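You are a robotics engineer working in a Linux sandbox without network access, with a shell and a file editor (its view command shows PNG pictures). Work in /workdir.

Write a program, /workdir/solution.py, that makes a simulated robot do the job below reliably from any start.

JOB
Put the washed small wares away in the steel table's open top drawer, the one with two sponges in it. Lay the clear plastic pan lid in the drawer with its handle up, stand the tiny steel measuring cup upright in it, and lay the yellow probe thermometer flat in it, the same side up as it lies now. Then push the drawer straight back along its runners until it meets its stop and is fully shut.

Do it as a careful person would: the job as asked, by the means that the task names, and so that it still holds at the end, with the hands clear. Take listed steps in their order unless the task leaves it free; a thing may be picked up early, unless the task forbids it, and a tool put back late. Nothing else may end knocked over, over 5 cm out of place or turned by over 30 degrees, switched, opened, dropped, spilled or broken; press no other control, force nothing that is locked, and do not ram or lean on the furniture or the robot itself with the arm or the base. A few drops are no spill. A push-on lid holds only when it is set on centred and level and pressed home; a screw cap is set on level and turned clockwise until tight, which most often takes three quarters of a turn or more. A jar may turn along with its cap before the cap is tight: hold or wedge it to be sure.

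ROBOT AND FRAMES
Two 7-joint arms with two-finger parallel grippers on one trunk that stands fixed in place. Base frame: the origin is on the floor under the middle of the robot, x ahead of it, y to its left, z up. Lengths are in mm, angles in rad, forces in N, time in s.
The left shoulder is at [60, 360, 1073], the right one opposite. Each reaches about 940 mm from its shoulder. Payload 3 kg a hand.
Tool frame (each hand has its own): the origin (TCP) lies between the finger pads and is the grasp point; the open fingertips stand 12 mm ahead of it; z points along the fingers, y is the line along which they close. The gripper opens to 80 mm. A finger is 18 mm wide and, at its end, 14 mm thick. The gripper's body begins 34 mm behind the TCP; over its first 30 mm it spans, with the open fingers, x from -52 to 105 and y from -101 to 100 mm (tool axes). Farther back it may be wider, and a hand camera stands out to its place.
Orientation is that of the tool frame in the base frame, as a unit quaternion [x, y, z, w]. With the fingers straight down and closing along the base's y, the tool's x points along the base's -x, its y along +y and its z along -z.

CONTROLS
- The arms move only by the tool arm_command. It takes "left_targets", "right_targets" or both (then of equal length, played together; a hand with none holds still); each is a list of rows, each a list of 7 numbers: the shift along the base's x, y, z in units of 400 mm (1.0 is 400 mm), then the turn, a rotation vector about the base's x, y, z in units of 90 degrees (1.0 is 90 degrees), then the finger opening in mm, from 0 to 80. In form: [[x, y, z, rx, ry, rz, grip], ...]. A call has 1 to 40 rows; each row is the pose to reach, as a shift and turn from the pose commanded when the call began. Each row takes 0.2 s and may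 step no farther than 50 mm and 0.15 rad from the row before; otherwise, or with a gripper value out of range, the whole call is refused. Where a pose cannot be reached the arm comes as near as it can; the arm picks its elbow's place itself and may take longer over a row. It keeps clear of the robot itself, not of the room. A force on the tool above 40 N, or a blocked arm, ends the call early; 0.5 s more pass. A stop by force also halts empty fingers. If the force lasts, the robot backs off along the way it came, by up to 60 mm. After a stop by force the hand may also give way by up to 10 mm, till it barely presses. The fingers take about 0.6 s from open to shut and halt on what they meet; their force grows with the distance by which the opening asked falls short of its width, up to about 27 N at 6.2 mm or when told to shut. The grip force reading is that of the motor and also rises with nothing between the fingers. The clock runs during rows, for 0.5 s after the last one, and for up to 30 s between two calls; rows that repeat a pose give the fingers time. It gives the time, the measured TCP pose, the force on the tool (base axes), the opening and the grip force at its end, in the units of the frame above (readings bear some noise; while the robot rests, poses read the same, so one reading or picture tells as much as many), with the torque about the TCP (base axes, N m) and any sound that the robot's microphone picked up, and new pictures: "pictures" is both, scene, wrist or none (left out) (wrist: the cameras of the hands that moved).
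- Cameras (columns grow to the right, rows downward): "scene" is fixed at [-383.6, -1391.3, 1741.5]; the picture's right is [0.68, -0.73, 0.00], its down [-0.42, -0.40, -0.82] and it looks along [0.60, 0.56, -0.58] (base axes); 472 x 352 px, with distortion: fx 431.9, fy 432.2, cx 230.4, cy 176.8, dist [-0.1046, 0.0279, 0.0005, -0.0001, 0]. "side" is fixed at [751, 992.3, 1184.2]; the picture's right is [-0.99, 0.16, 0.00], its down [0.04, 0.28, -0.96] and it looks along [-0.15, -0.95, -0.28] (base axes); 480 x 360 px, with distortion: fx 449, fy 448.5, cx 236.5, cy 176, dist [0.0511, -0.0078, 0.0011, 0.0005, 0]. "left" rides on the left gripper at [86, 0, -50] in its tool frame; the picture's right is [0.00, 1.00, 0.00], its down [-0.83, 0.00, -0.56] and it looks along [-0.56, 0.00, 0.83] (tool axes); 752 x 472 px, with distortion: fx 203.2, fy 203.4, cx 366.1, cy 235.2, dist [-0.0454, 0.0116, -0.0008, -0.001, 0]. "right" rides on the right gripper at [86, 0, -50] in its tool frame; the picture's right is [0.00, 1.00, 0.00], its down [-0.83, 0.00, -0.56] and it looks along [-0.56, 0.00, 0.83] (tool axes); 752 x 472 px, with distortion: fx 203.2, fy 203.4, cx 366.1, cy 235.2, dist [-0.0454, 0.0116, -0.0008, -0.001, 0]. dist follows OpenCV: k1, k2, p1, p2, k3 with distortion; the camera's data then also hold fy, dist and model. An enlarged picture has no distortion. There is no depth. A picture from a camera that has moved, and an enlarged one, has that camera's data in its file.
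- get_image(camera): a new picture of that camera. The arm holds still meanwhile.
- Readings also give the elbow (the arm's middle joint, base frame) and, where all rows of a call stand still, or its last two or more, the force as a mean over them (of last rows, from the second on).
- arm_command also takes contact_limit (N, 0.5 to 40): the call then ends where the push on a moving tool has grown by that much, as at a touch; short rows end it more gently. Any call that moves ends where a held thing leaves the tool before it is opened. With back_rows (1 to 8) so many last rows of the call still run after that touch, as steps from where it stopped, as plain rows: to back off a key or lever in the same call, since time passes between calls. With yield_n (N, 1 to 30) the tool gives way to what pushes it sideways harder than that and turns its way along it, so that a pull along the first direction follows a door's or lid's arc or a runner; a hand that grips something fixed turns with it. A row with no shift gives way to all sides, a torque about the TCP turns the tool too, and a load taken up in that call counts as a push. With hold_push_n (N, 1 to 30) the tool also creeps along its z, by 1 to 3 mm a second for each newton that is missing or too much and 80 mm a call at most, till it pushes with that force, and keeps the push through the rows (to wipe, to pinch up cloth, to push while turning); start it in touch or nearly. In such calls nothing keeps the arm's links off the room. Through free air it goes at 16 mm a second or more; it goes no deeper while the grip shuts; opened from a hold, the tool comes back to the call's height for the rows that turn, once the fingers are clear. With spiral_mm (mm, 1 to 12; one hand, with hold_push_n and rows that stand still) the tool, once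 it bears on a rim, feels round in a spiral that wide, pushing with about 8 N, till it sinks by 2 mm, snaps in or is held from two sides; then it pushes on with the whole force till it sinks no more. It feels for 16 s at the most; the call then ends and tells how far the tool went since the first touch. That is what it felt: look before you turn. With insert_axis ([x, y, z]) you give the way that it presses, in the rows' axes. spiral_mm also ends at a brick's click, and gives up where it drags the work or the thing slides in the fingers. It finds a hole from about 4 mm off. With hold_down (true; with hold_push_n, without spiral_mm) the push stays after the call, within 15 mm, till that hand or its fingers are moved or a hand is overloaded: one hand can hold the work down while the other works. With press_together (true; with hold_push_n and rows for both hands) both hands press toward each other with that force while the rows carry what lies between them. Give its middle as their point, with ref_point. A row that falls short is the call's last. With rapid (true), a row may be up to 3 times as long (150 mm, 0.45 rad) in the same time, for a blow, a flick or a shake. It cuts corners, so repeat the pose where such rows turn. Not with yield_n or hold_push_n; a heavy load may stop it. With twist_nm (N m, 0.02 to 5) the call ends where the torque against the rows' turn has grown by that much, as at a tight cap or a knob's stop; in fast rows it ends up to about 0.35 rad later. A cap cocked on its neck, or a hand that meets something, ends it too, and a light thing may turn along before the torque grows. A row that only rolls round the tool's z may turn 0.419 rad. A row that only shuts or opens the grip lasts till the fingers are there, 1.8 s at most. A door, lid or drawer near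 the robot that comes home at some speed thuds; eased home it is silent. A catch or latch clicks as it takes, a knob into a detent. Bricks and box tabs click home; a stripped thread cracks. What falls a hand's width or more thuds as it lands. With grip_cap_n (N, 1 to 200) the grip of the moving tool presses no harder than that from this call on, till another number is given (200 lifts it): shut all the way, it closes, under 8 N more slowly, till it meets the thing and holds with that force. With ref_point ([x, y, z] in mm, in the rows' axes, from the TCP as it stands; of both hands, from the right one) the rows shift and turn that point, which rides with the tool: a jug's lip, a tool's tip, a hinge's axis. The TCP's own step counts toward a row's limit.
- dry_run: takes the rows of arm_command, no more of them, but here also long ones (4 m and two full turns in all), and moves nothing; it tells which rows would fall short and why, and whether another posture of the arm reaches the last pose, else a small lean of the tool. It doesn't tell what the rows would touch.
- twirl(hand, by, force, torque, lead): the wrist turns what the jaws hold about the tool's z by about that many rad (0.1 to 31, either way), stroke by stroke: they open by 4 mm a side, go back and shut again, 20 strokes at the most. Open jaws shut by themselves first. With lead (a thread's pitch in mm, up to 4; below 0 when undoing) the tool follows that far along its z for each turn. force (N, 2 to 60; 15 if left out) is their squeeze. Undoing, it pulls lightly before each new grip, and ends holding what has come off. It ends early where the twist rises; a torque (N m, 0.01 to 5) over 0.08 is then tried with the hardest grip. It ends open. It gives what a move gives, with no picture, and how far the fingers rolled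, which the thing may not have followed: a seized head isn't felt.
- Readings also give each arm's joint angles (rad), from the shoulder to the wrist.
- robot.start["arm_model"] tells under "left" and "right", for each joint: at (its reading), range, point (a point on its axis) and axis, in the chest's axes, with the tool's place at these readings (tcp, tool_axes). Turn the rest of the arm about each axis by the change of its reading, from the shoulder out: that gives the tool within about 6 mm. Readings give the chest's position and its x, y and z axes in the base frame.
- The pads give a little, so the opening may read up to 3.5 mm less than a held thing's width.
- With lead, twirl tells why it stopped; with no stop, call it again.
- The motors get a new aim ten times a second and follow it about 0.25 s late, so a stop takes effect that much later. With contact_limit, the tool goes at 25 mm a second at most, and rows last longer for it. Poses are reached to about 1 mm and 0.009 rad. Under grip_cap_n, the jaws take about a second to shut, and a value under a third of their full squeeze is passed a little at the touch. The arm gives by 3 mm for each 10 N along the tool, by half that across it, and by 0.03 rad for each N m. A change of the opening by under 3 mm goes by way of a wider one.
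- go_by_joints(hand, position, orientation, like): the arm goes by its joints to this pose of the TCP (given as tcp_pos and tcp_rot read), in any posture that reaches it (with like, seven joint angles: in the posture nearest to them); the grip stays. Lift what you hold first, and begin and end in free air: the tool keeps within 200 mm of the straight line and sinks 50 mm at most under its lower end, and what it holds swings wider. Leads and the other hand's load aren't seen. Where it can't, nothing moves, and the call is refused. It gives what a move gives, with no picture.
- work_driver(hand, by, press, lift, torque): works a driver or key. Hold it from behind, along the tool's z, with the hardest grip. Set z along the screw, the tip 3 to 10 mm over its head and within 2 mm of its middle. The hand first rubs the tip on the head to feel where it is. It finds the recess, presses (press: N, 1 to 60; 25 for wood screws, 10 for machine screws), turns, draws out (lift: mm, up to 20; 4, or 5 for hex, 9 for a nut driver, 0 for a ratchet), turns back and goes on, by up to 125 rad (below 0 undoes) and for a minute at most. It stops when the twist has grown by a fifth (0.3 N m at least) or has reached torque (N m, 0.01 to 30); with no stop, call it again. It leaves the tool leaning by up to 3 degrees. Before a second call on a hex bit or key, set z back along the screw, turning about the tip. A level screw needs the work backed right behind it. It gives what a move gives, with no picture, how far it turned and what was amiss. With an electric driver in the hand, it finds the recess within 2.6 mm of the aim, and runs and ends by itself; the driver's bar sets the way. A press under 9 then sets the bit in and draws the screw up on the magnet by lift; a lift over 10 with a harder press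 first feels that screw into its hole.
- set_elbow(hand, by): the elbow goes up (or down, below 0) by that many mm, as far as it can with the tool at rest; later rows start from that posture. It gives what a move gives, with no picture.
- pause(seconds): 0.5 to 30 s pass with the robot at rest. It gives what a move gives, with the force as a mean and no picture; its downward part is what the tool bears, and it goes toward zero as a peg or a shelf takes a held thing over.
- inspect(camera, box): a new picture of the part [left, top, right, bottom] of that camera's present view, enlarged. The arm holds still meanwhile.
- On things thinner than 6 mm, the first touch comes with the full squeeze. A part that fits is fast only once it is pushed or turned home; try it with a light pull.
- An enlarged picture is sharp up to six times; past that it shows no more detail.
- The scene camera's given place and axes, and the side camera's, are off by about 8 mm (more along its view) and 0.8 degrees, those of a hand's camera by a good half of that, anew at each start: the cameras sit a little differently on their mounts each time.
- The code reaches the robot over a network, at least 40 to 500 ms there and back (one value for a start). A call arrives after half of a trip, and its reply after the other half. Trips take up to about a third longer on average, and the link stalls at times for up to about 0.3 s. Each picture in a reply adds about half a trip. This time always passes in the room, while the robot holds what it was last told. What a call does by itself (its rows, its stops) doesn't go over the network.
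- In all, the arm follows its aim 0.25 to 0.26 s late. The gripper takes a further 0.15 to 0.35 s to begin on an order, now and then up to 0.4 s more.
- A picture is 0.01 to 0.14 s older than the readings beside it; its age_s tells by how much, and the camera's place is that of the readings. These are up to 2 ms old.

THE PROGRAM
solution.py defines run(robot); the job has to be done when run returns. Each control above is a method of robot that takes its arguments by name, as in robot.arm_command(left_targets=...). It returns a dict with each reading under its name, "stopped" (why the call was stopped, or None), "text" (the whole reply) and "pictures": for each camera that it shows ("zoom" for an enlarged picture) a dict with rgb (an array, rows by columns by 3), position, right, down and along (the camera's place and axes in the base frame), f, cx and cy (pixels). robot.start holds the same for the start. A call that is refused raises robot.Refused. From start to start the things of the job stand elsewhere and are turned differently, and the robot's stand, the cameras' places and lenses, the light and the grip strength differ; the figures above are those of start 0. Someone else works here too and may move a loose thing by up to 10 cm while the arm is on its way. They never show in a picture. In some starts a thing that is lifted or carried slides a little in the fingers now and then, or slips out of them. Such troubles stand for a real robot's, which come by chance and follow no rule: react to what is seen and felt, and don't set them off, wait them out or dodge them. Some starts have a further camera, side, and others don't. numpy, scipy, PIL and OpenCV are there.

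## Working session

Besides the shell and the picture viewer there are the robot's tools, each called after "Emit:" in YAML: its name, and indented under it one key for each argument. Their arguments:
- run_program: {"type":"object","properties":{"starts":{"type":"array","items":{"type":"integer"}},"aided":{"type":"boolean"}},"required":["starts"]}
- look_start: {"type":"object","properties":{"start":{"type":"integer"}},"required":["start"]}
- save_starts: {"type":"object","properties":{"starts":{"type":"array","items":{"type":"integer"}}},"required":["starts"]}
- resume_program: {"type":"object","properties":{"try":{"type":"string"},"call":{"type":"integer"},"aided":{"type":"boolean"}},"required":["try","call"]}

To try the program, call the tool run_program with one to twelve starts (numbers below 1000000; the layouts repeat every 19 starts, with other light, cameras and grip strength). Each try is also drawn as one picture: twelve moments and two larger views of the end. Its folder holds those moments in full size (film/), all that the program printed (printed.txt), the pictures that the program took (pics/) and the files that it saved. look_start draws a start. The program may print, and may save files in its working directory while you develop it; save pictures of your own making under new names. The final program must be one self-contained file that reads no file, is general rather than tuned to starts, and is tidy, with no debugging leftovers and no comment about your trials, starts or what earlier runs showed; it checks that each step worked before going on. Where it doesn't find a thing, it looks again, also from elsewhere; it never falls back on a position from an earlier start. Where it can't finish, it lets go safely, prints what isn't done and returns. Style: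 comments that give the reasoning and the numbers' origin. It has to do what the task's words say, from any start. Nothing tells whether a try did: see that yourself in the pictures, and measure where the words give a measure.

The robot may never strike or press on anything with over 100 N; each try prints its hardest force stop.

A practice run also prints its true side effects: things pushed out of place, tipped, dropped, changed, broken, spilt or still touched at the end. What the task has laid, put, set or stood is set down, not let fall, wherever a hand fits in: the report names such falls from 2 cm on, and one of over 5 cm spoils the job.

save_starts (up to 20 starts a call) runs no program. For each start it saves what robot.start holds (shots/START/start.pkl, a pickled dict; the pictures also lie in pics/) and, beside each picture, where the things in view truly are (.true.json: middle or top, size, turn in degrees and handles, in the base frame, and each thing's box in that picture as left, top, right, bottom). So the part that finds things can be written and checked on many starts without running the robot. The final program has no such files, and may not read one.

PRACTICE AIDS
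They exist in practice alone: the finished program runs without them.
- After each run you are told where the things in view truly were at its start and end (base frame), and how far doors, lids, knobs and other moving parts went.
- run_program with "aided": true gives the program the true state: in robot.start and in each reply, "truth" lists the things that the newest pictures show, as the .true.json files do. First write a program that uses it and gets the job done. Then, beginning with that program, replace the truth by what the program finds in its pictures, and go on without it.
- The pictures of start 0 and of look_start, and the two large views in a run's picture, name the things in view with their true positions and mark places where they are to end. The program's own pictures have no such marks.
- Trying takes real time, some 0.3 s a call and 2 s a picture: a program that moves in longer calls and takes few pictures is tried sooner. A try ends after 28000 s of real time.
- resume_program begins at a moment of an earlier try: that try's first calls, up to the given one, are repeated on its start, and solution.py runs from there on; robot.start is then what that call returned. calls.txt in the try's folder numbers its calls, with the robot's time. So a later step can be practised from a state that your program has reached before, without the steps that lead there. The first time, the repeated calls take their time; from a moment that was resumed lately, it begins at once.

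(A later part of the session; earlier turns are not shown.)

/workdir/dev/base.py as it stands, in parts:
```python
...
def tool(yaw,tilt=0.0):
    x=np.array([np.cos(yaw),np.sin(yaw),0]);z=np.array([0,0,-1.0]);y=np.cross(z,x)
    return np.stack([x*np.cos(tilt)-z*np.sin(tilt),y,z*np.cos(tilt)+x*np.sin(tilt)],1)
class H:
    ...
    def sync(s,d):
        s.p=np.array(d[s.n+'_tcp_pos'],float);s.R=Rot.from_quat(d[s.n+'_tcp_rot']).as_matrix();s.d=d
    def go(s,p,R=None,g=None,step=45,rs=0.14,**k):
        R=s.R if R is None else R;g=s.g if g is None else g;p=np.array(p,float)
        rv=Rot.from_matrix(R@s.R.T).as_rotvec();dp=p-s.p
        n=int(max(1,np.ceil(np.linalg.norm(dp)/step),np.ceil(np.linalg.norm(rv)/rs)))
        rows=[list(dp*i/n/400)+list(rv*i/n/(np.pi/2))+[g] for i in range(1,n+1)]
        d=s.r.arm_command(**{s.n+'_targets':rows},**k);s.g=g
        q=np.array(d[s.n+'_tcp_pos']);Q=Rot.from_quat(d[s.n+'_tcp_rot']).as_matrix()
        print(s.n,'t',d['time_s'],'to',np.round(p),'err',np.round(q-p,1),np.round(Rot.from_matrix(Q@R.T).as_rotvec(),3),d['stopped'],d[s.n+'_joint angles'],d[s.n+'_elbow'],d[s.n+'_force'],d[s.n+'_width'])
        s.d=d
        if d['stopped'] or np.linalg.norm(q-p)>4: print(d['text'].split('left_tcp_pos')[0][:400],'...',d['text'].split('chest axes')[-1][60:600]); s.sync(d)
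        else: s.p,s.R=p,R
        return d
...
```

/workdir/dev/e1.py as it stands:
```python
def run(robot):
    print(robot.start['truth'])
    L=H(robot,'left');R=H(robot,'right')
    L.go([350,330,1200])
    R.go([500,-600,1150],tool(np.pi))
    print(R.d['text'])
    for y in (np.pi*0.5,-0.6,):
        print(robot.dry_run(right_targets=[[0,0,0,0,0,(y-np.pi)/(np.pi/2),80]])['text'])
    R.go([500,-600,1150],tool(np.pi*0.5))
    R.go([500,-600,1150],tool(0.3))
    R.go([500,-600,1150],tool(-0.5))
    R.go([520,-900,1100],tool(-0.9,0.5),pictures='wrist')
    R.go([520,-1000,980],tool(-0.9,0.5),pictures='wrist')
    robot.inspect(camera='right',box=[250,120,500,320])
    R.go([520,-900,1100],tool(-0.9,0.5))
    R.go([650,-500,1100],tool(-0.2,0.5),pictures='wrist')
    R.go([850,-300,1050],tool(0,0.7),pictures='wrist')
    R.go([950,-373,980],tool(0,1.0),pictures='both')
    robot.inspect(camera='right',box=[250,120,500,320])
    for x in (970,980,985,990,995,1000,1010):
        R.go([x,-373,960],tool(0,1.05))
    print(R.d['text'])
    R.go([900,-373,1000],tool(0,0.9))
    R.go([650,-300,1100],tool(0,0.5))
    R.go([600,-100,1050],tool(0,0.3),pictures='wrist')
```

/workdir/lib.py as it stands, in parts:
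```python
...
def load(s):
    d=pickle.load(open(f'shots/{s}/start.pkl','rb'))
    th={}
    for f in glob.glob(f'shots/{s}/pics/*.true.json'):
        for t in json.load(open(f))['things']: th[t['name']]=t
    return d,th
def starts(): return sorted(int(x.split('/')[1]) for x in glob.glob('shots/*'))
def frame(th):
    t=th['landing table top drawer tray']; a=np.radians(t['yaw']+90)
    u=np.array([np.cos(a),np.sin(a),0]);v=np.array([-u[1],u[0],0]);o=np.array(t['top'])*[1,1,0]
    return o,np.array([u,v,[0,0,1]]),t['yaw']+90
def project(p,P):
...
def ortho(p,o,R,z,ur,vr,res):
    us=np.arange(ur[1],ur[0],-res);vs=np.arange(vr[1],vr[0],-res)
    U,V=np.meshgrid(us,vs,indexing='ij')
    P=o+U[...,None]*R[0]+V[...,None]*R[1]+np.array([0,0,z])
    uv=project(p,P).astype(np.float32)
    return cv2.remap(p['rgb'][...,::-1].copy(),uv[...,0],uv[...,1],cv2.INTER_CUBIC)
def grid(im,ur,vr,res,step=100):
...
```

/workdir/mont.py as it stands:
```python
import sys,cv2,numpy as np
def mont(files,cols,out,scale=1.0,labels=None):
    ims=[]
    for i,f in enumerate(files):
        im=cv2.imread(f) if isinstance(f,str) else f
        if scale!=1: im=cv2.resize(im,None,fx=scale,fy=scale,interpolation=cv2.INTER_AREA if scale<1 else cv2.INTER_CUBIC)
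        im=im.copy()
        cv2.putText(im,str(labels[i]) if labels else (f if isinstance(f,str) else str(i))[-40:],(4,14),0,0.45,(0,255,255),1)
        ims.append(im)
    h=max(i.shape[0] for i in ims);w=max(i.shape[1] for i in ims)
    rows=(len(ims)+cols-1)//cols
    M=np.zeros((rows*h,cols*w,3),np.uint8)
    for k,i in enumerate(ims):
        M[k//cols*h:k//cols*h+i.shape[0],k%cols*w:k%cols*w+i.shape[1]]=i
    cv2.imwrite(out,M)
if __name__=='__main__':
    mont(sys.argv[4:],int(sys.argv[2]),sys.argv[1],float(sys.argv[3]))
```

```bash
cd /workdir; ls runs/003_start5; head -c 3500 runs/003_start5/printed.txt; cat runs/003_start5/calls.txt | head -5; python3 - <<'E'
s=open('dev/base.py').read()
s=s.replace("print(d['text'].split('left_tcp_pos')[0][:400],'...',d['text'].split('chest axes')[-1][60:600]); s.sync(d)","print('   ',[l for l in d['text'].split('\\n') if ':' in l and not l.startswith(('left_','right_','chest','time'))]); s.sync(d)")
open('dev/base.py','w').write(s)
s=open('dev/e1.py').read()
s=s.replace("print(robot.start['truth'])","").replace("tool(np.pi*0.5))","tool(np.pi*1.4))").replace("    R.go([500,-600,1150],tool(0.3))\n","")
s=s.replace("    for y in (np.pi*0.5,-0.6,):\n        print(robot.dry_run(right_targets=[[0,0,0,0,0,(y-np.pi)/(np.pi/2),80]])['text'])\n","").replace("    print(R.d['text'])\n","")
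open('dev/e1.py','w').write(s)
E
cat dev/base.py dev/e1.py > solution.py
```

```text
calls.txt
film
film.png
pics
printed.txt
solution.py
[{'name': 'clear pan lid', 'centre': [564.0, -1056.0, 852.0], 'size': [176.0, 162.0, 24.0], 'yaw': 110.0, 'tilt': 0, 'foot_top_z': [840.0, 864.0]}, {'name': 'landing table top drawer tray', 'top': [712.0, -65.0, 625.0], 'size': [475.0, 510.0], 'yaw': -135.0}, {'name': 'tiny measuring cup', 'centre': [991.0, -373.0, 900.0], 'size': [60.0, 60.0, 40.0], 'yaw': -98.0, 'tilt': 0, 'foot_top_z': [880.0, 920.0]}, {'name': 'probe thermometer', 'centre': [903.0, -191.0, 889.0], 'size': [210.0, 32.0, 18.0], 'yaw': 92.0, 'tilt': 0, 'foot_top_z': [880.0, 898.0]}, {'name': 'landing table top drawer', 'centre': [641.0, 6.0, 685.0], 'handles': [[477.0, 170.0, 712.0]], 'moves': 'slides', 'axis': [-0.71, 0.71, 0.0], 'now': 330.0, 'shut_open': [0.0, 440.0]}]
left t 3.0 to [ 350.  330. 1200.] err [2.3 0.5 0.7] [0. 0. 0.] None [0.394, -0.867, -0.194, 2.463, -0.147, 1.536, 0.274] [-107.2, 448.7, 1340.1] [-0.5, -0.5, -0.8] 80.2
right t 4.9 to [ 500. -600. 1150.] err [-0.1 -1.2  0.7] [0.004 0.002 0.002] None [-0.169, -0.192, -0.309, 2.07, -0.059, 1.26, -0.456] [74.0, -389.8, 1398.9] [0.2, 0.1, -0.1] 79.9
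time_s: 4.9
left_tcp_pos: [352.2, 330.7, 1200.6]
left_tcp_rot: [0.0, 1.0, 0.0, 0.0]
left_force: [0.1, 0.4, 0.1]
left_wrist_torque: [-0.03, 0.0, 0.0]
left_width: 80.2
left_gripper_force: 0.0
left_joint angles: [0.394, -0.867, -0.194, 2.464, -0.147, 1.536, 0.274]
left_elbow: [-107.2, 448.7, 1340.1]
right_tcp_pos: [499.9, -601.2, 1150.7]
right_tcp_rot: [-0.001, 1.0, 0.002, -0.001]
right_force: [0.2, 0.1, -0.1]
right_wrist_torque: [-0.01, 0.02, 0.04]
right_width: 79.9
right_gripper_force: 0.1
right_joint angles: [-0.169, -0.192, -0.309, 2.07, -0.059, 1.26, -0.456]
right_elbow: [74.0, -389.8, 1398.9]
right joints allow a turn about the tool's z of: [2.443, -3.84]
chest position: [-0.0, 0.4, 1073.0]
chest axes: [[1.0, 0.0, 0.0001], [0.0, 1.0, -0.0002], [-0.0001, 0.0002, 1.0]]
every row is in reach
right hand would fall short: row 1 (row 1: joint 2, 7 at its end (1 is at the shoulder); short by 1.0 mm and 0.244 rad; another posture of the arm reaches the last pose)
right t 8.3 to [ 500. -600. 1150.] err [ 0.1 -0.3  0.2] [ 0.001 -0.001 -0.003] None [-0.298, -0.188, -0.188, 2.073, -0.035, 1.253, 1.101] [75.1, -380.6, 1398.5] [0.2, 0.5, -0.1] 79.9
right t 11.4 to [ 500. -600. 1150.] err [-0.4 -0.5  0.1] [0.002 0.    0.001] None [-1.672, -0.398, 1.025, 2.061, 0.351, 1.312, 2.063] [138.8, -284.8, 1382.9] [-0.6, 0.9, 0.2] 79.9
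right t 13.6 to [ 500. -600. 1150.] err [-0.3 -0.7 -0.7] [-0.    -0.002  0.138] None [-2.642, -1.723, 0.806, 1.937, 1.428, 2.337, 2.068] [371.8, -257.8, 1083.0] [-0.2, 0.6, 0.3] 79.9
right t 14.4 to [ 520. -900. 1100.] err [-20.7 287.6  48.1] [0.288 0.402 0.518] None [-2.655, -1.717, 0.817, 1.934, 1.435, 2.313, 2.072] [374.1, -263.1, 1082.1] [-0.5, -0.4, 0.1] 79.9
time_s: 14.4
 ... 
right t 15.4 to [  520. -1000.   980.] err [-21.4 377.9 164.1] [0.272 0.391 0.508] None [-2.658, -1.723, 0.829, 1.948, 1.452, 2.286, 2.073] [370.4, -268.0, 1080.5] [-0.5, -0.3, -0.9] 79.9
time_s: 15.4
 ... 
right t 16.7 to [ 520. -900. 1100.] err [-22.8 267.   43.1] [0.272 0.381 0.499] None [-2.672, -1.712, 0.843, 1.944, 1.459, 2.269, 2.075] [374.1, -269.6, 1084.0] [0.3, 0.1, -0.3] 79.9
time_s: 16.7
 ... 
right t 17.6 to [ 650. -500. 1100.] err [-150.3 -129.8   42.3] [ 0.109  0.435 -0.174] None [-2.658, -1.719, 0.843, 1.958, 1.47, 2.258, 2.07] [373.0, -268.5, 1080.1] [0.0, -1.4, -0.1] 79.9
time_s: 17.6
 ... 
right t 18.6 to [ 850. -300. 1050.] err [-347.6 -326.4   90.6] [1 3.0 s arm_command
2 4.9 s arm_command
3 5.1 s dry_run
4 5.2 s dry_run
5 8.3 s arm_command
```

Emit:
run_program:
  starts: [5]
  aided: true

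```text
start 5: the program ran to its end; ended at 38 s after 22 calls; force stops 0; side effects: none; picture: runs/004_start5/film.png
truly, at the start (base frame, mm): clear pan lid middle [564.0, -1056.0, 852.0], turned 110.0 degrees; landing table top drawer tray top [712.0, -65.0, 625.0], turned -135.0 degrees; tiny measuring cup middle [991.0, -373.0, 900.0], turned -98.0 degrees; probe thermometer middle [903.0, -191.0, 889.0], turned 92.0 degrees; landing table top drawer middle [641.0, 6.0, 685.0], slid to 330.0 (shut 0.0, open 440.0)
truly, at the end (base frame, mm): clear pan lid middle [564.0, -1056.0, 852.0], turned 110.0 degrees; landing table top drawer tray top [712.0, -65.0, 625.0], turned -135.0 degrees; tiny measuring cup middle [991.0, -373.0, 900.0], turned -98.0 degrees; probe thermometer middle [903.0, -191.0, 889.0], turned 92.0 degrees; landing table top drawer middle [641.0, 6.0, 685.0], slid to 330.0 (shut 0.0, open 440.0)
truly, parts that move: landing table top drawer slides from 0 (shut) to 440 (open) mm: 330 at the start, 330 to 330 on the way, 330 at the end; sanitizer pail bail turns from 0 (shut) to 220 (open) degrees: -0 at the start, -0 to -0 on the way, -0 at the end; suds pail bail turns from 0 (shut) to 220 (open) degrees: -0 at the start, -0 to -0 on the way, -0 at the end
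e [0.052, -0.045, -0.286, 2.229, 0.014, 0.456, -3.19] [127.0, -381.0, 1394.1] [-0.5, 0.3, 0.1] 79.9
right t 22.3 to [ 850. -300. 1050.] err [-0.6 -0.5  0.2] [-0.001  0.002 -0.004] None [0.241, 0.532, -0.187, 1.656, 0.068, 0.265, -3.084] [287.0, -322.5, 1303.1] [-0.2, -1.5, 0.3] 79.9
right t 24.0 to [ 950. -373.  980.] err [ 0.1 -0.9 -0.6] [-0.003 -0.002 -0.004] None [-0.021, 0.991, 0.017, 1.211, 0.059, -0.061, -3.22] [369.3, -364.9, 1177.8] [1.4, -1.0, -1.8] 79.9
right t 25.5 to [ 970. -373.  960.] err [ 0.2 -0.9  0.1] [-0.001  0.003 -0.003] None [-0.023, 1.138, 0.024, 1.019, 0.045, -0.061, -3.211] [377.5, -364.8, 1132.6] [0.4, 0.5, 1.2] 79.9
right t 26.5 to [ 980. -373.  960.] err [ 0.6 -0.7 -0.7] [-0.001  0.001 -0.003] None [-0.019, 1.203, 0.016, 0.901, 0.042, -0.01, -3.201] [385.4, -363.4, 1110.2] [-0.1, 0.3, 0.1] 79.9
right t 27.4 to [ 985. -373.  960.] err [ 0.4 -0.6 -0.3] [-0.001  0.001 -0.005] None [-0.017, 1.239, 0.014, 0.833, 0.038, 0.021, -3.197] [386.2, -364.1, 1095.2] [0.6, 0.5, 0.5] 79.9
right t 28.3 to [ 990. -373.  960.] err [ 0.5 -0.4 -0.5] [-0.002  0.001 -0.004] None [-0.016, 1.286, 0.01, 0.744, 0.035, 0.063, -3.192] [385.6, -364.6, 1081.9] [-0.3, 0.1, 0.4] 79.9
right t 29.2 to [ 995. -373.  960.] err [-0.1 -0.2  0.1] [-0.002 -0.002 -0.004] None [-0.016, 1.346, 0.009, 0.632, 0.033, 0.115, -3.187] [387.6, -364.2, 1064.8] [-0.4, 0.1, -0.2] 79.9
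right t 30.1 to [1000. -373.  960.] err [-2.5 -0.2  0.1] [-0.     0.     0.004] None [-0.017, 1.445, 0.019, 0.45, 0.028, 0.197, -3.196] [384.4, -365.3, 1033.1] [-0.3, 0.0, 0.5] 79.9
right t 31.0 to [1010. -373.  960.] err [-12.6  -0.3  -0.3] [-0.002  0.     0.003] None [-0.017, 1.443, 0.019, 0.456, 0.028, 0.194, -3.196] [384.4, -365.3, 1033.1] [-0.6, 0.3, -0.5] 79.9
    ['right hand out of reach, approached as far as the arm can: row 1 (row 1: the arm is stretched; short by 10.0 mm and 0.0 rad)', "right joints allow a turn about the tool's z of: [5.236, -0.524]"]
right t 33.5 to [ 900. -373. 1000.] err [-0.4 -0.1 -0.6] [ 0.002 -0.004 -0.004] None [-0.038, 0.759, 0.026, 1.518, -0.016, -0.04, -3.149] [337.8, -367.3, 1245.5] [0.3, 0.2, -0.3] 79.9
right t 35.8 to [ 650. -300. 1100.] err [ 1.6 -0.2  0.8] [-0.    -0.005 -0.006] None [0.187, -0.079, -0.082, 2.265, -0.136, 0.457, -2.927] [117.6, -358.3, 1394.0] [0.5, 0.5, 0.0] 79.9
right t 37.4 to [ 600. -100. 1050.] err [0.7 0.8 0.9] [-0.005 -0.001 -0.009] None [0.351, 0.061, 0.124, 2.129, -0.234, 0.698, -2.501] [150.9, -315.2, 1382.3] [0.4, -0.2, 0.9] 79.9
```

```bash
cd /workdir; ls runs/004_start5/pics; cat runs/004_start5/pics/*zoom*.json | head -3; python3 mont.py v/a.png 2 1 $(ls runs/004_start5/pics/*_right.png runs/004_start5/pics/*zoom.png| grep -v 000_ | sort | head -4); python3 mont.py v/b.png 2 1 $(ls runs/004_start5/pics/*_right.png runs/004_start5/pics/*zoom.png| grep -v 000_ | sort | tail -4)
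```

```text
000_left.json
000_left.png
000_right.json
000_right.png
000_scene.json
000_scene.png
000_side.json
000_side.png
006_right.json
006_right.png
007_right.json
007_right.png
009_zoom.json
009_zoom.png
011_right.json
011_right.png
013_right.json
013_right.png
014_right.json
014_right.png
014_scene.json
014_scene.png
015_zoom.json
015_zoom.png
027_right.json
027_right.png
{"position": [553.7, -1041.0, 1066.6], "right": [-0.7814, -0.6241, 0.0019], "down": [-0.6209, 0.7778, 0.0975], "along": [-0.0623, 0.075, -0.9953], "f": 466.1, "cx": 353.7, "cy": 271.5, "age_s": 0.04}{"position": [952.9, -373.9, 1079.4], "right": [-0.0022, -1.0, 0.0021], "down": [-0.9184, 0.0011, -0.3955], "along": [0.3955, -0.0028, -0.9184], "f": 466.1, "cx": 353.7, "cy": 271.5, "age_s": 0.04}
```

View /workdir/v/a.png

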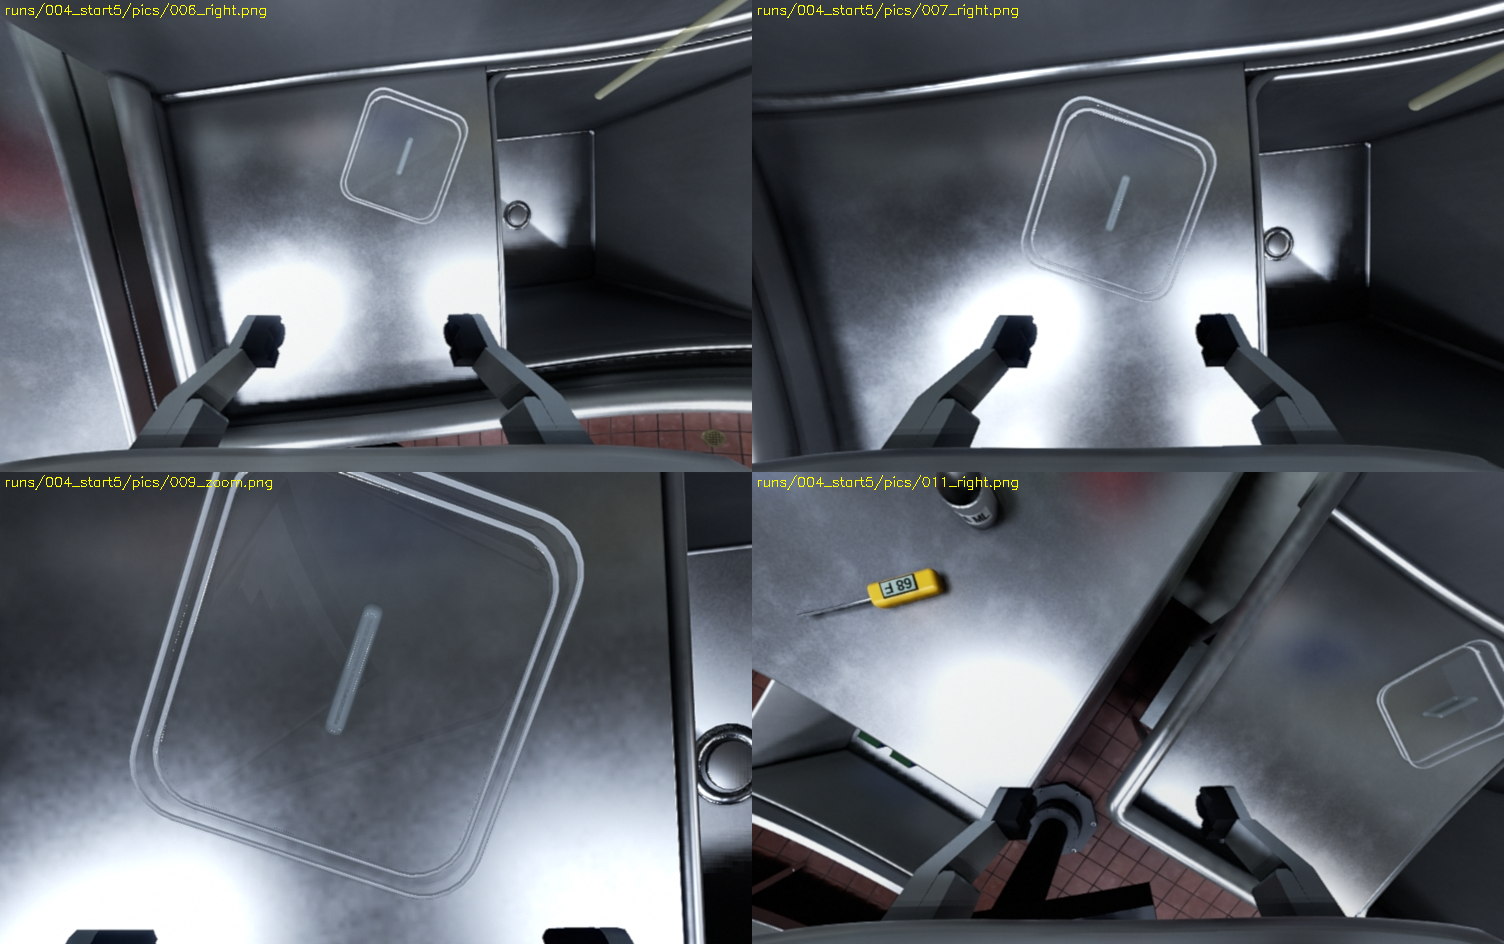

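View /workdir/v/b.png

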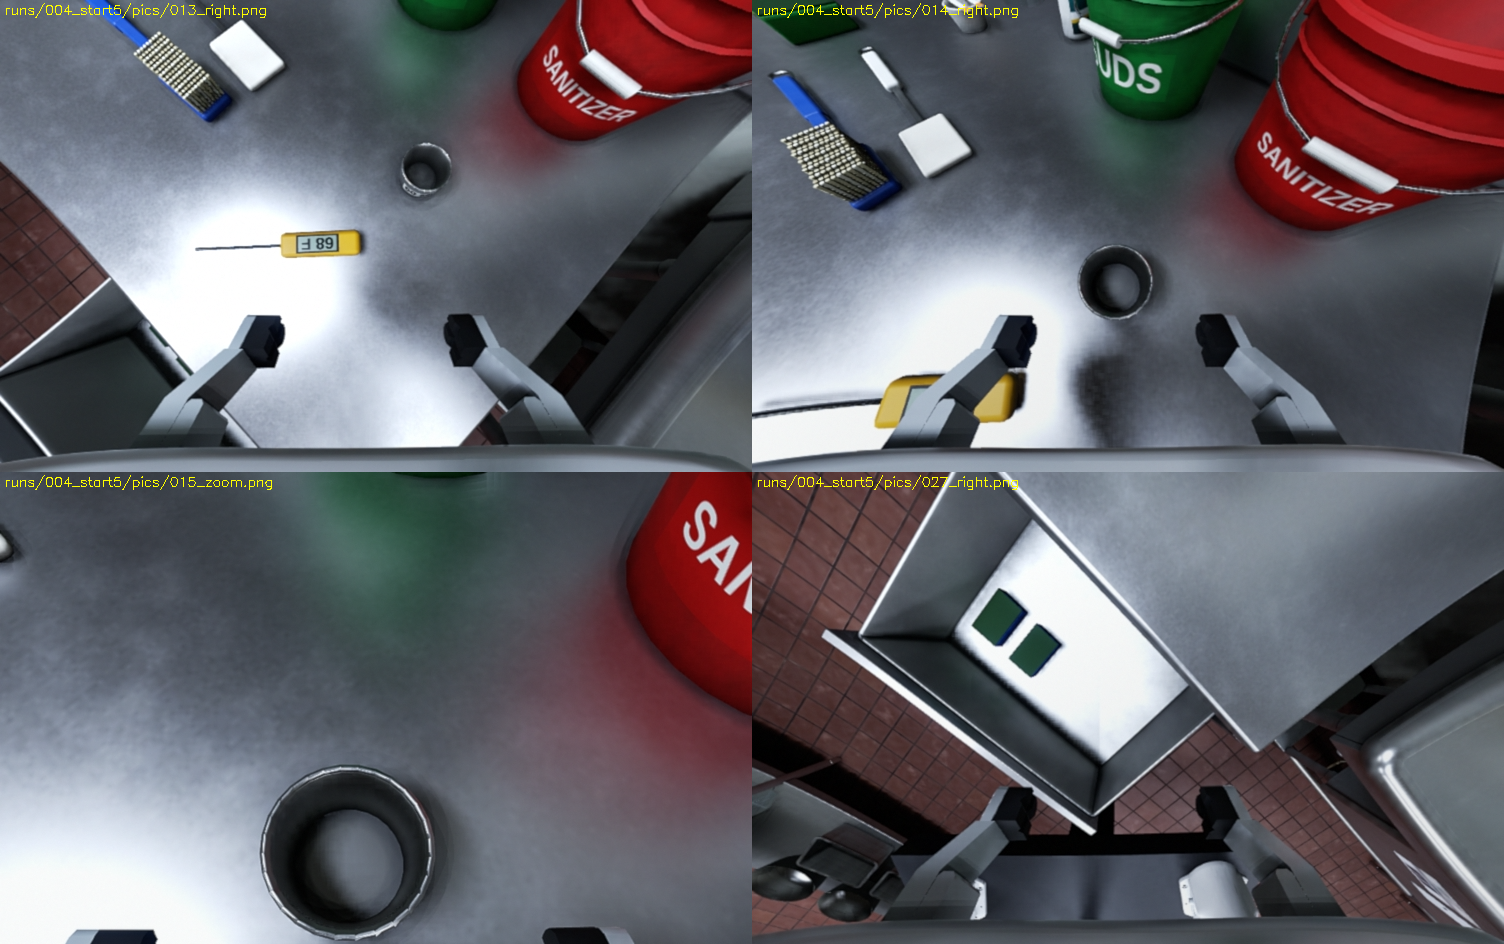

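```bash
cd /workdir; cat > t2.py <<'E'
from lib import *
from mont import mont
D=[]
for s in starts():
    d,th=load(s);o,R,a=frame(th)
    for c,p in d['pictures'].items():
        g=cv2.cvtColor(p['rgb'],cv2.COLOR_RGB2GRAY).astype(np.float32)
        g=np.log(g+20);g=cv2.GaussianBlur(g,(0,0),0.7)
        m=np.hypot(cv2.Sobel(g,cv2.CV_32F,1,0),cv2.Sobel(g,cv2.CV_32F,0,1))
        m=np.minimum(m,1.2)
        if c in('left','right'): m[300:]=np.nan
        p=dict(p);p['m']=m;del p['rgb']
        D.append((p,o,R))
def sec(axis,along,ar,zr,res):
    A=np.arange(ar[1],ar[0],-res);Z=np.arange(zr[1],zr[0],-res)
    ZZ,AA=np.meshgrid(Z,A,indexing='ij');S=np.zeros(AA.shape);N=np.zeros(AA.shape)
    for p,o,R in D:
        for t in along:
            P=o+AA[...,None]*R[1-axis]+t*R[axis]+ZZ[...,None]*R[2]
            uv=project(p,P).astype(np.float32)
            m=cv2.remap(p['m'],uv[...,0],uv[...,1],cv2.INTER_LINEAR,borderValue=np.nan)
            k=np.isfinite(m);S[k]+=m[k];N+=k
    I=S/np.maximum(N,1);I=np.clip(I/np.percentile(I,99.98),0,1)**1.5
    im=cv2.cvtColor((I*255).astype(np.uint8),cv2.COLOR_GRAY2BGR)
    return grid(im,zr,ar,res,50)
a=sec(0,[-220,-160,-100,-40],(-350,350),(550,950),1)
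b=sec(1,[-180,-120,-60,0,60],(-400,300),(550,950),1)
c=sec(0,[220,300,380,460,540],(-1150,-200),(750,1450),1.4)
e=sec(1,[-850,-750,-650,-550,-500],(50,950),(750,1450),1.4)
mont([a,b,c,e],2,'v/a.png')
E
time python3 t2.py
```

```text
real	0m59.141s
user	0m46.341s
sys	0m14.936s
```

View /workdir/v/a.png

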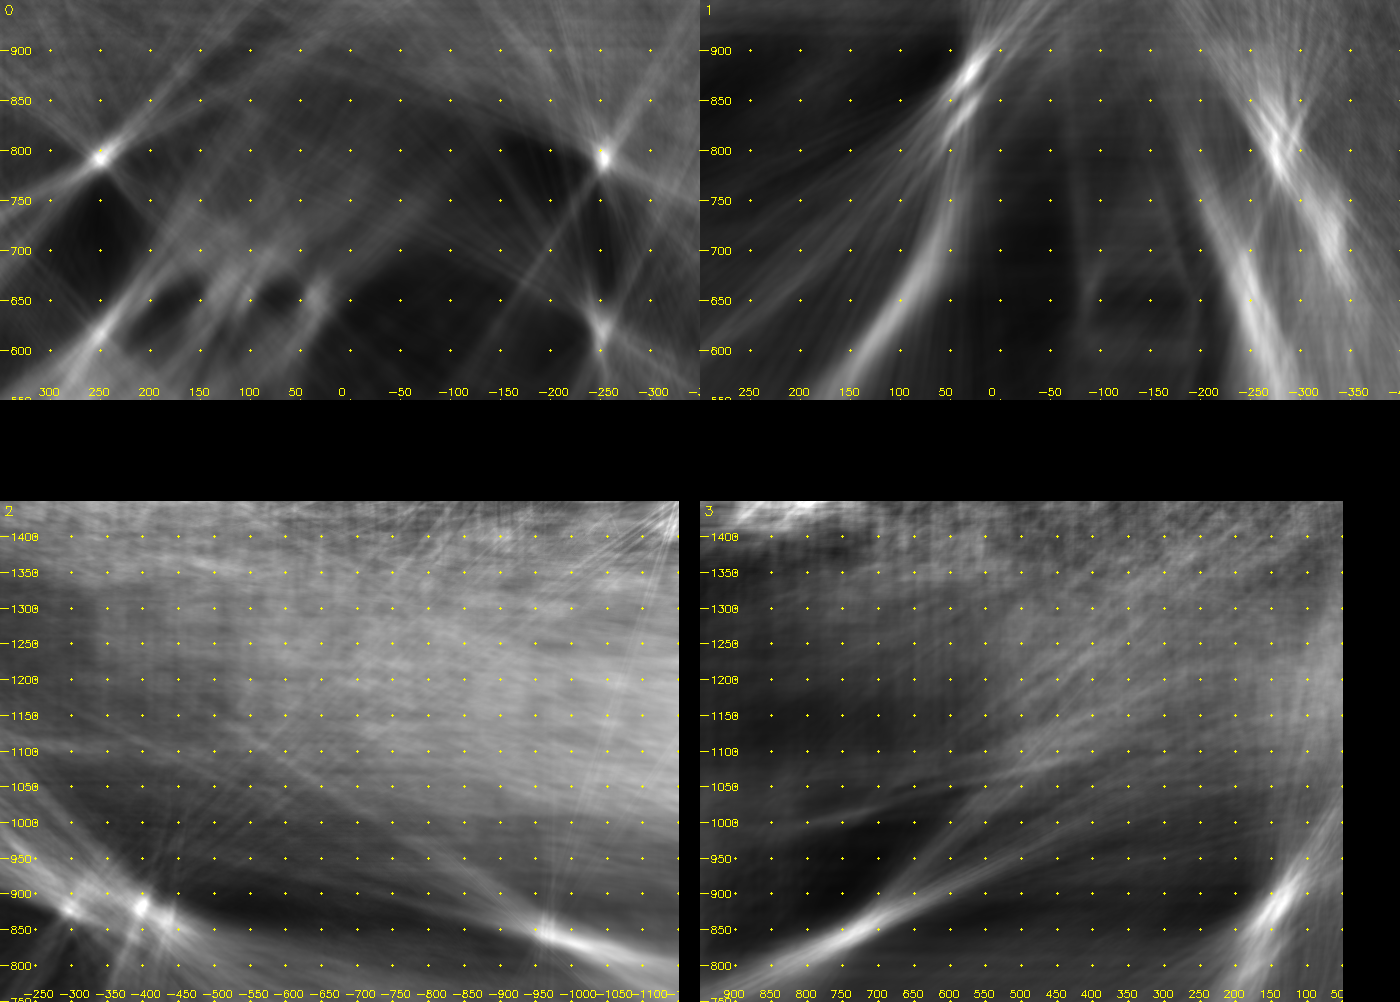

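```bash
cd /workdir; cat > t3.py <<'E'
from lib import *
from mont import mont
ims=[]
for s,c,b in [(15,'scene',(230,0,470,180)),(5,'scene',(70,0,310,180)),(0,'scene',(232,20,472,200)),(0,'side',(90,0,330,180))]:
    d,th=load(s);im=d['pictures'][c]['rgb'][b[1]:b[3],b[0]:b[2],::-1]
    im=cv2.resize(im,None,fx=3,fy=3,interpolation=cv2.INTER_CUBIC)
    for x in range(0,480,20):
        if b[0]<=x<b[2]: cv2.putText(im,str(x),((x-b[0])*3,535),0,.35,(0,255,255));cv2.line(im,((x-b[0])*3,520),((x-b[0])*3,540),(0,255,255))
    for y in range(0,360,20):
        if b[1]<=y<b[3]: cv2.putText(im,str(y),(0,(y-b[1])*3),0,.35,(0,255,255));cv2.line(im,(0,(y-b[1])*3),(12,(y-b[1])*3),(0,255,255))
    ims.append(im)
mont(ims,2,'v/a.png')
E
python3 t3.py
```

```text
(no output)
```

View /workdir/v/a.png

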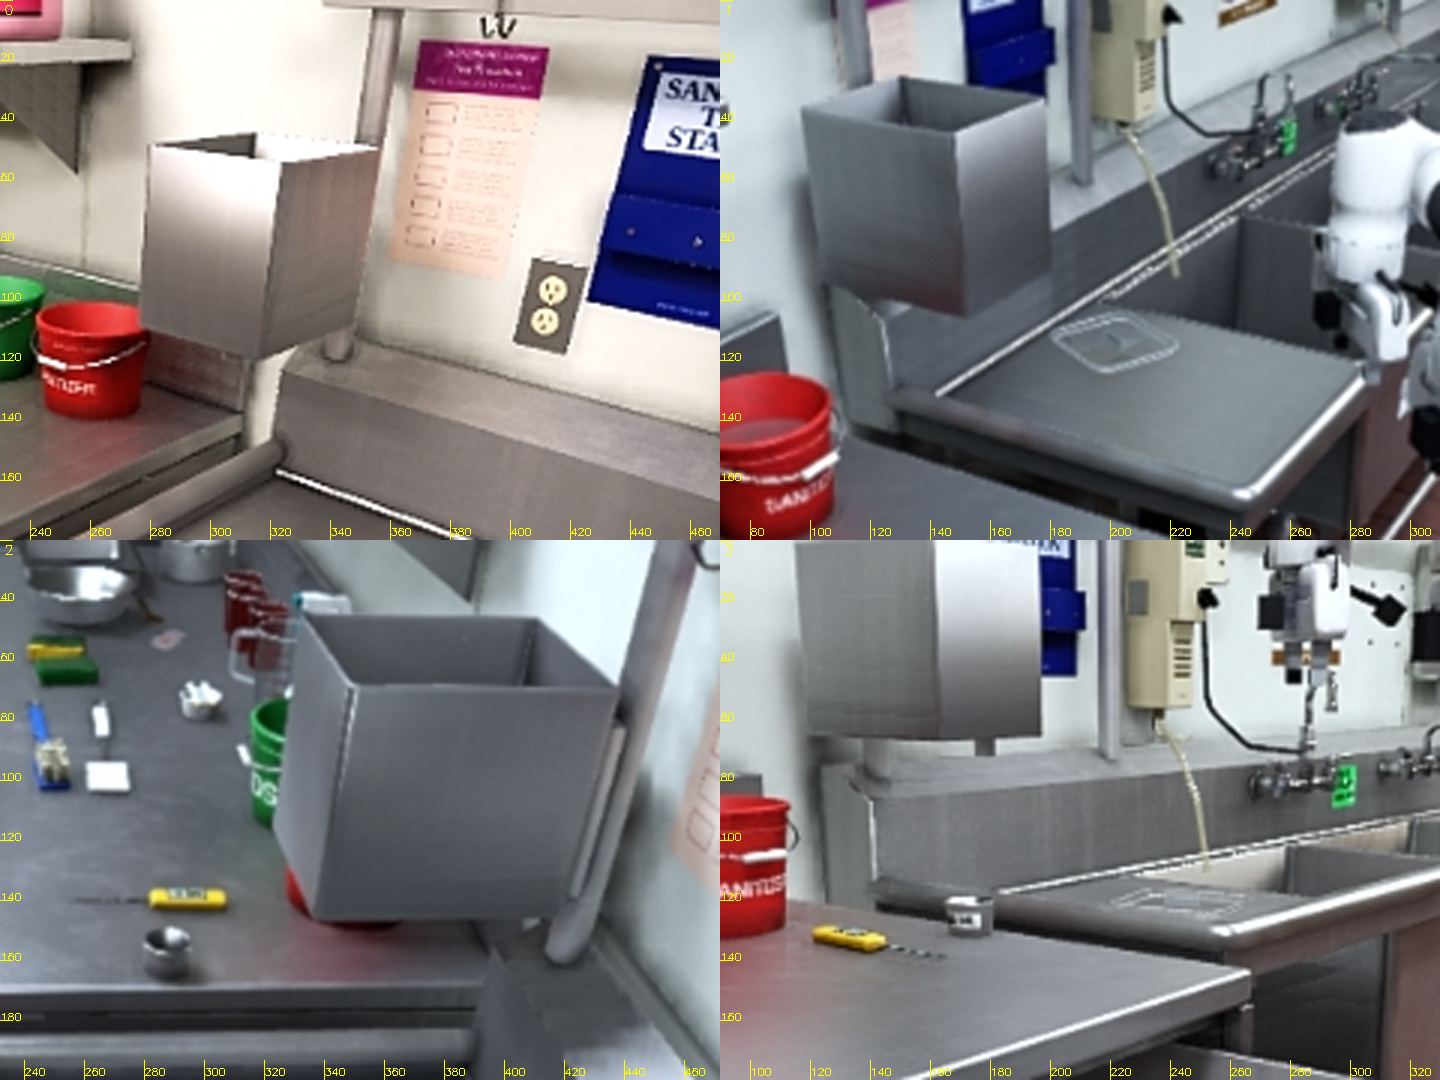

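```bash
cd /workdir; cat >> lib.py <<'E'
def rays(p,uv):
    uv=np.atleast_2d(np.asarray(uv,float))
    xd=(uv[:,0]-p['cx'])/p['f'];yd=(uv[:,1]-p['cy'])/p.get('fy',p['f'])
    x,y=xd.copy(),yd.copy();d=p.get('dist')
    if d is not None:
        for _ in range(30):
            r2=x*x+y*y;k=1+r2*(d[0]+r2*(d[1]+r2*d[4]))
            x=0.5*x+0.5*(xd-2*d[2]*x*y-d[3]*(r2+2*x*x))/k;y=0.5*y+0.5*(yd-d[2]*(r2+2*y*y)-2*d[3]*x*y)/k
    r=x[:,None]*p['right']+y[:,None]*p['down']+p['along']
    return r/np.linalg.norm(r,axis=1)[:,None]
def tri(obs):
    A=np.zeros((3,3));b=np.zeros(3)
    for c,r in obs:
        M=np.eye(3)-np.outer(r,r);A+=M;b+=M@c
    x=np.linalg.solve(A,b)
    return x,[float(np.round(np.linalg.norm(np.cross(x-c,r)),1)) for c,r in obs]
def loadpic(f):
    p=json.load(open(f.replace('.png','.json')))
    p={k:(np.array(v) if isinstance(v,list) else v) for k,v in p.items()}
    p['rgb']=cv2.imread(f)[...,::-1].copy();return p
E
cat > t4.py <<'E'
from lib import *
V=[(15,'scene',(230,0),(0,0)),(5,'scene',(70,0),(720,0)),(0,'scene',(232,20),(0,540)),(0,'side',(90,0),(720,540))]
def T(n,pts):
    obs=[]
    for (s,c,b,m),q in zip(V,pts):
        if q is None: continue
        d,th=load(s);o,R,a=frame(th);p=d['pictures'][c]
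        uv=(np.array(q)-m)/3+b
        obs.append((R@(p['position']-o),R@rays(p,uv)[0]))
    x,e=tri(obs);print(n,np.round(x),e)
T('box front right bottom',[(260,360),(1050,270),(313,919),(1041,737)])
T('box front left bottom',[(143,328),(965,318),(273,830),(943,738)])
T('box front right top',[(281,161),(1046,98),(351,686),None])
T('box back left bottom',[None,(822,280),None,(806,733)])
T('box back right bottom',[(351,325),None,(560,919),None])
T('hose end',[None,(1176,276),None,(1207,868)])
T('pail front top',[(60,335),(832,410),None,(793,808)])
T('splash top',[(287,370),(884,325),(478,965),(876,797)])
E
python3 t4.py
```

```text
box front right bottom [ 520. -494. 1095.] [7.0, 15.7, 13.3, 8.3]
box front left bottom [ 519. -306. 1097.] [5.2, 17.9, 14.2, 11.7]
box front right top [ 519. -492. 1334.] [10.4, 6.1, 11.2]
box back left bottom [ 776. -305. 1101.] [10.4, 10.4]
box back right bottom [ 755. -506. 1095.] [4.0, 4.0]
hose end [  667. -1100.   838.] [16.0, 16.0]
pail front top [ 581. -109. 1033.] [5.3, 17.2, 15.1]
splash top [ 751. -405.  998.] [12.4, 24.2, 32.3, 16.3]
```

```bash
cd /workdir; cat > dev/e2.py <<'E'
def run(robot):
    L=H(robot,'left');R=H(robot,'right')
    L.go([250,400,1250])
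    R.go([620,-200,1000],tool(np.pi+0.0))
    def z():
        c=robot.start['pictures']['side'];d=R.p+[-40,0,130]-c['position'];k=c['f']/(d@c['along'])
        x,y=c['cx']+k*(d@c['right']),c['cy']+k*(d@c['down'])
        robot.inspect(camera='side',box=[int(x-90),int(y-68),int(x+90),int(y+68)])
    z()
    R.go(R.p,tool(np.pi*1.5));z()
    R.go(R.p,tool(np.pi*2),g=0);z()
    R.go([520,-150,1000],tool(np.pi*2.0),g=80,pictures='wrist')
    R.go([520,-100,950],tool(np.pi*1.75),pictures='wrist')
    R.go([530,-90,900],tool(np.pi*1.25),pictures='wrist')
    R.go([530,-90,900],tool(np.pi*0.75),pictures='wrist')
    R.go([530,-90,900],tool(np.pi*0.5),pictures='wrist')
E
cat dev/base.py dev/e2.py > solution.py
```

```text
(no output)
```

Emit:
run_program:
  starts: [0]
  aided: true

```text
start 0: the program crashed; ended at 8 s after 3 calls; force stops 0; side effects: none; picture: runs/005_start0/film.png
truly, at the start (base frame, mm): clear pan lid middle [391.0, -1013.0, 852.0], turned 147.0 degrees; landing table top drawer tray top [606.0, -171.0, 625.0], turned -135.0 degrees; tiny measuring cup middle [718.0, -640.0, 900.0], turned 152.0 degrees; probe thermometer middle [820.0, -530.0, 889.0], turned 133.0 degrees; landing table top drawer middle [535.0, -100.0, 685.0], slid to 330.0 (shut 0.0, open 440.0)
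truly, at the end (base frame, mm): clear pan lid middle [391.0, -1013.0, 852.0], turned 147.0 degrees; landing table top drawer tray top [606.0, -171.0, 625.0], turned -135.0 degrees; tiny measuring cup middle [718.0, -640.0, 900.0], turned 152.0 degrees; probe thermometer middle [820.0, -530.0, 889.0], turned 133.0 degrees; landing table top drawer middle [535.0, -100.0, 685.0], slid to 330.0 (shut 0.0, open 440.0); sponge middle [559.0, -21.0, 641.0]; sponge middle [629.0, 50.0, 641.0]
truly, parts that move: landing table top drawer slides from 0 (shut) to 440 (open) mm: 330 at the start, 330 to 330 on the way, 330 at the end
left t 3.0 to [ 250.  400. 1250.] err [-0.3 -0.8 -1.6] [-0.006 -0.002 -0.002] None [0.607, -1.243, -0.314, 2.429, -0.312, 1.92, 0.391] [-148.7, 534.5, 1248.6] [0.3, -0.7, -0.8] 79.9
right t 6.9 to [ 620. -200. 1000.] err [ 0.1 -1.3  0.5] [0. 0. 0.] None [-0.143, 0.192, 0.436, 2.032, -0.101, 0.937, 0.346] [196.2, -342.5, 1371.1] [0.0, -0.2, -0.6] 80.1
Traceback (most recent call last):
  File "solution.py", line 32, in run
    z()
    ~^^
  File "solution.py", line 31, in z
    robot.inspect(camera='side',box=[int(x-90),int(y-68),int(x+90),int(y+68)])
    ~~~~~~~~~~~~~^^^^^^^^^^^^^^^^^^^^^^^^^^^^^^^^^^^^^^^^^^^^^^^^^^^^^^^^^^^^^
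Refused: -2 is not a number from 0 to 360
```

```bash
cd /workdir; sed -i 's/R.go(\[620,-200,1000\]/R.go([570,-140,950]/; s/int(y-68)/max(0,int(y-68))/' dev/e2.py; cat dev/base.py dev/e2.py > solution.py
```

```text
(no output)
```

Emit:
run_program:
  starts: [0]
  aided: true

```text
start 0: the program ran to its end; ended at 31 s after 12 calls; force stops 0; side effects: none; picture: runs/006_start0/film.png
truly, at the start (base frame, mm): clear pan lid middle [391.0, -1013.0, 852.0], turned 147.0 degrees; landing table top drawer tray top [606.0, -171.0, 625.0], turned -135.0 degrees; tiny measuring cup middle [718.0, -640.0, 900.0], turned 152.0 degrees; probe thermometer middle [820.0, -530.0, 889.0], turned 133.0 degrees; landing table top drawer middle [535.0, -100.0, 685.0], slid to 330.0 (shut 0.0, open 440.0)
truly, at the end (base frame, mm): clear pan lid middle [391.0, -1013.0, 852.0], turned 147.0 degrees; landing table top drawer tray top [606.0, -171.0, 625.0], turned -135.0 degrees; tiny measuring cup middle [718.0, -640.0, 900.0], turned 152.0 degrees; probe thermometer middle [820.0, -530.0, 889.0], turned 133.0 degrees; landing table top drawer middle [535.0, -100.0, 685.0], slid to 330.0 (shut 0.0, open 440.0); sponge middle [559.0, -21.0, 641.0]; sponge middle [629.0, 50.0, 641.0]
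truly, parts that move: landing table top drawer slides from 0 (shut) to 440 (open) mm: 330 at the start, 330 to 330 on the way, 330 at the end
left t 3.0 to [ 250.  400. 1250.] err [-0.3 -0.8 -1.6] [-0.006 -0.002 -0.002] None [0.607, -1.243, -0.314, 2.429, -0.312, 1.92, 0.391] [-148.7, 534.5, 1248.6] [0.3, -0.7, -0.8] 79.9
right t 6.9 to [ 570. -140.  950.] err [ 0.3 -1.1  0. ] [0. 0. 0.] None [-0.115, 0.204, 0.529, 2.175, -0.145, 0.794, 0.506] [196.2, -331.5, 1370.1] [0.0, -0.2, -0.6] 80.1
right t 11.8 to [ 570. -140.  950.] err [ 0.3 -0.6  0.9] [-0.004 -0.001 -0.001] None [-0.323, 0.239, 0.744, 2.171, -0.229, 0.805, -1.002] [206.9, -348.2, 1363.6] [-0.6, -0.1, 0.4] 80.1
right t 15.9 to [ 570. -140.  950.] err [0.6 0.1 0.4] [-0.004 -0.002  0.002] None [-0.552, 0.321, 0.988, 2.161, -0.368, 0.834, -2.478] [220.5, -379.1, 1357.4] [-0.2, -0.1, 0.5] 0.1
right t 18.5 to [ 520. -150. 1000.] err [-1.5 -0.9  0.5] [-0.002  0.002  0.004] None [-0.737, -0.099, 1.155, 2.309, 0.117, 0.878, -2.803] [109.4, -306.2, 1390.0] [-0.5, 0.0, -0.1] 80.2
right t 21.1 to [ 520. -100.  950.] err [-0.1 -0.1  0.6] [-0.002  0.001  0.001] None [-0.532, 0.22, 1.056, 2.264, -0.272, 0.789, -1.649] [189.4, -355.1, 1372.7] [0.3, -0.4, -0.1] 80.2
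right t 24.7 to [530. -90. 900.] err [0.2 0.4 0. ] [ 0.003 -0.001 -0.004] None [-0.187, 0.312, 0.705, 2.239, -0.318, 0.686, -0.04] [222.4, -339.4, 1354.2] [-0.2, -0.6, 0.2] 80.2
right t 28.2 to [530. -90. 900.] err [-0.3 -0.1  0.1] [ 0.002  0.004 -0.   ] None [0.075, 0.264, 0.443, 2.244, -0.176, 0.67, 1.431] [212.9, -311.5, 1359.9] [1.1, 0.4, 0.3] 80.2
right t 30.9 to [530. -90. 900.] err [0.4 0.5 0.3] [0.001 0.004 0.   ] None [0.588, 0.239, -0.068, 2.244, 0.031, 0.661, 2.07] [188.9, -277.3, 1360.9] [-0.3, 0.2, -0.8] 80.2
```

```bash
cd /workdir; ls runs/006_start0/pics/*.png; cat > t5.py <<'E'
from lib import *
from mont import mont
ims=[]
for f in sorted(glob.glob('runs/006_start0/pics/*zoom.png')):
    p=loadpic(f);c=np.array([570,-140,950.])
    v=(c-p['position'])*[1,1,0];v/=np.linalg.norm(v);r=np.array([-v[1],v[0],0])
    R=np.array([[0,0,1.],r,v]);ur=(-40,340);vr=(-220,160)
    ims.append(grid(ortho(p,c,R,0,ur,vr,0.6),ur,vr,0.6,20))
mont(ims,3,'v/a.png')
d,th=load(0);o,R,a=frame(th)
print([R@(np.array(x)-o) for x in([559,-21,641],[629,50,641])])
ims=[]
fs=sorted(glob.glob('runs/006_start0/pics/*right.png'))
for f,z in [(fs[2],657),(fs[3],657),(fs[5],657),(fs[2],792),(fs[3],792),(fs[5],792)]:
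    ur=(-380,100);vr=(-310,310)
    ims.append(grid(ortho(loadpic(f),o,R,z,ur,vr,1),ur,vr,1,50))
mont(ims,3,'v/b.png')
E
python3 t5.py
```

```text
runs/006_start0/pics/000_left.png
runs/006_start0/pics/000_right.png
runs/006_start0/pics/000_scene.png
runs/006_start0/pics/000_side.png
runs/006_start0/pics/004_zoom.png
runs/006_start0/pics/006_zoom.png
runs/006_start0/pics/009_zoom.png
runs/006_start0/pics/010_right.png
runs/006_start0/pics/012_right.png
runs/006_start0/pics/013_right.png
runs/006_start0/pics/015_right.png
runs/006_start0/pics/016_right.png
[array([-139.30003589,   72.83199846,  641.        ]), array([-140.00714267,  172.53405461,  641.        ])]
```

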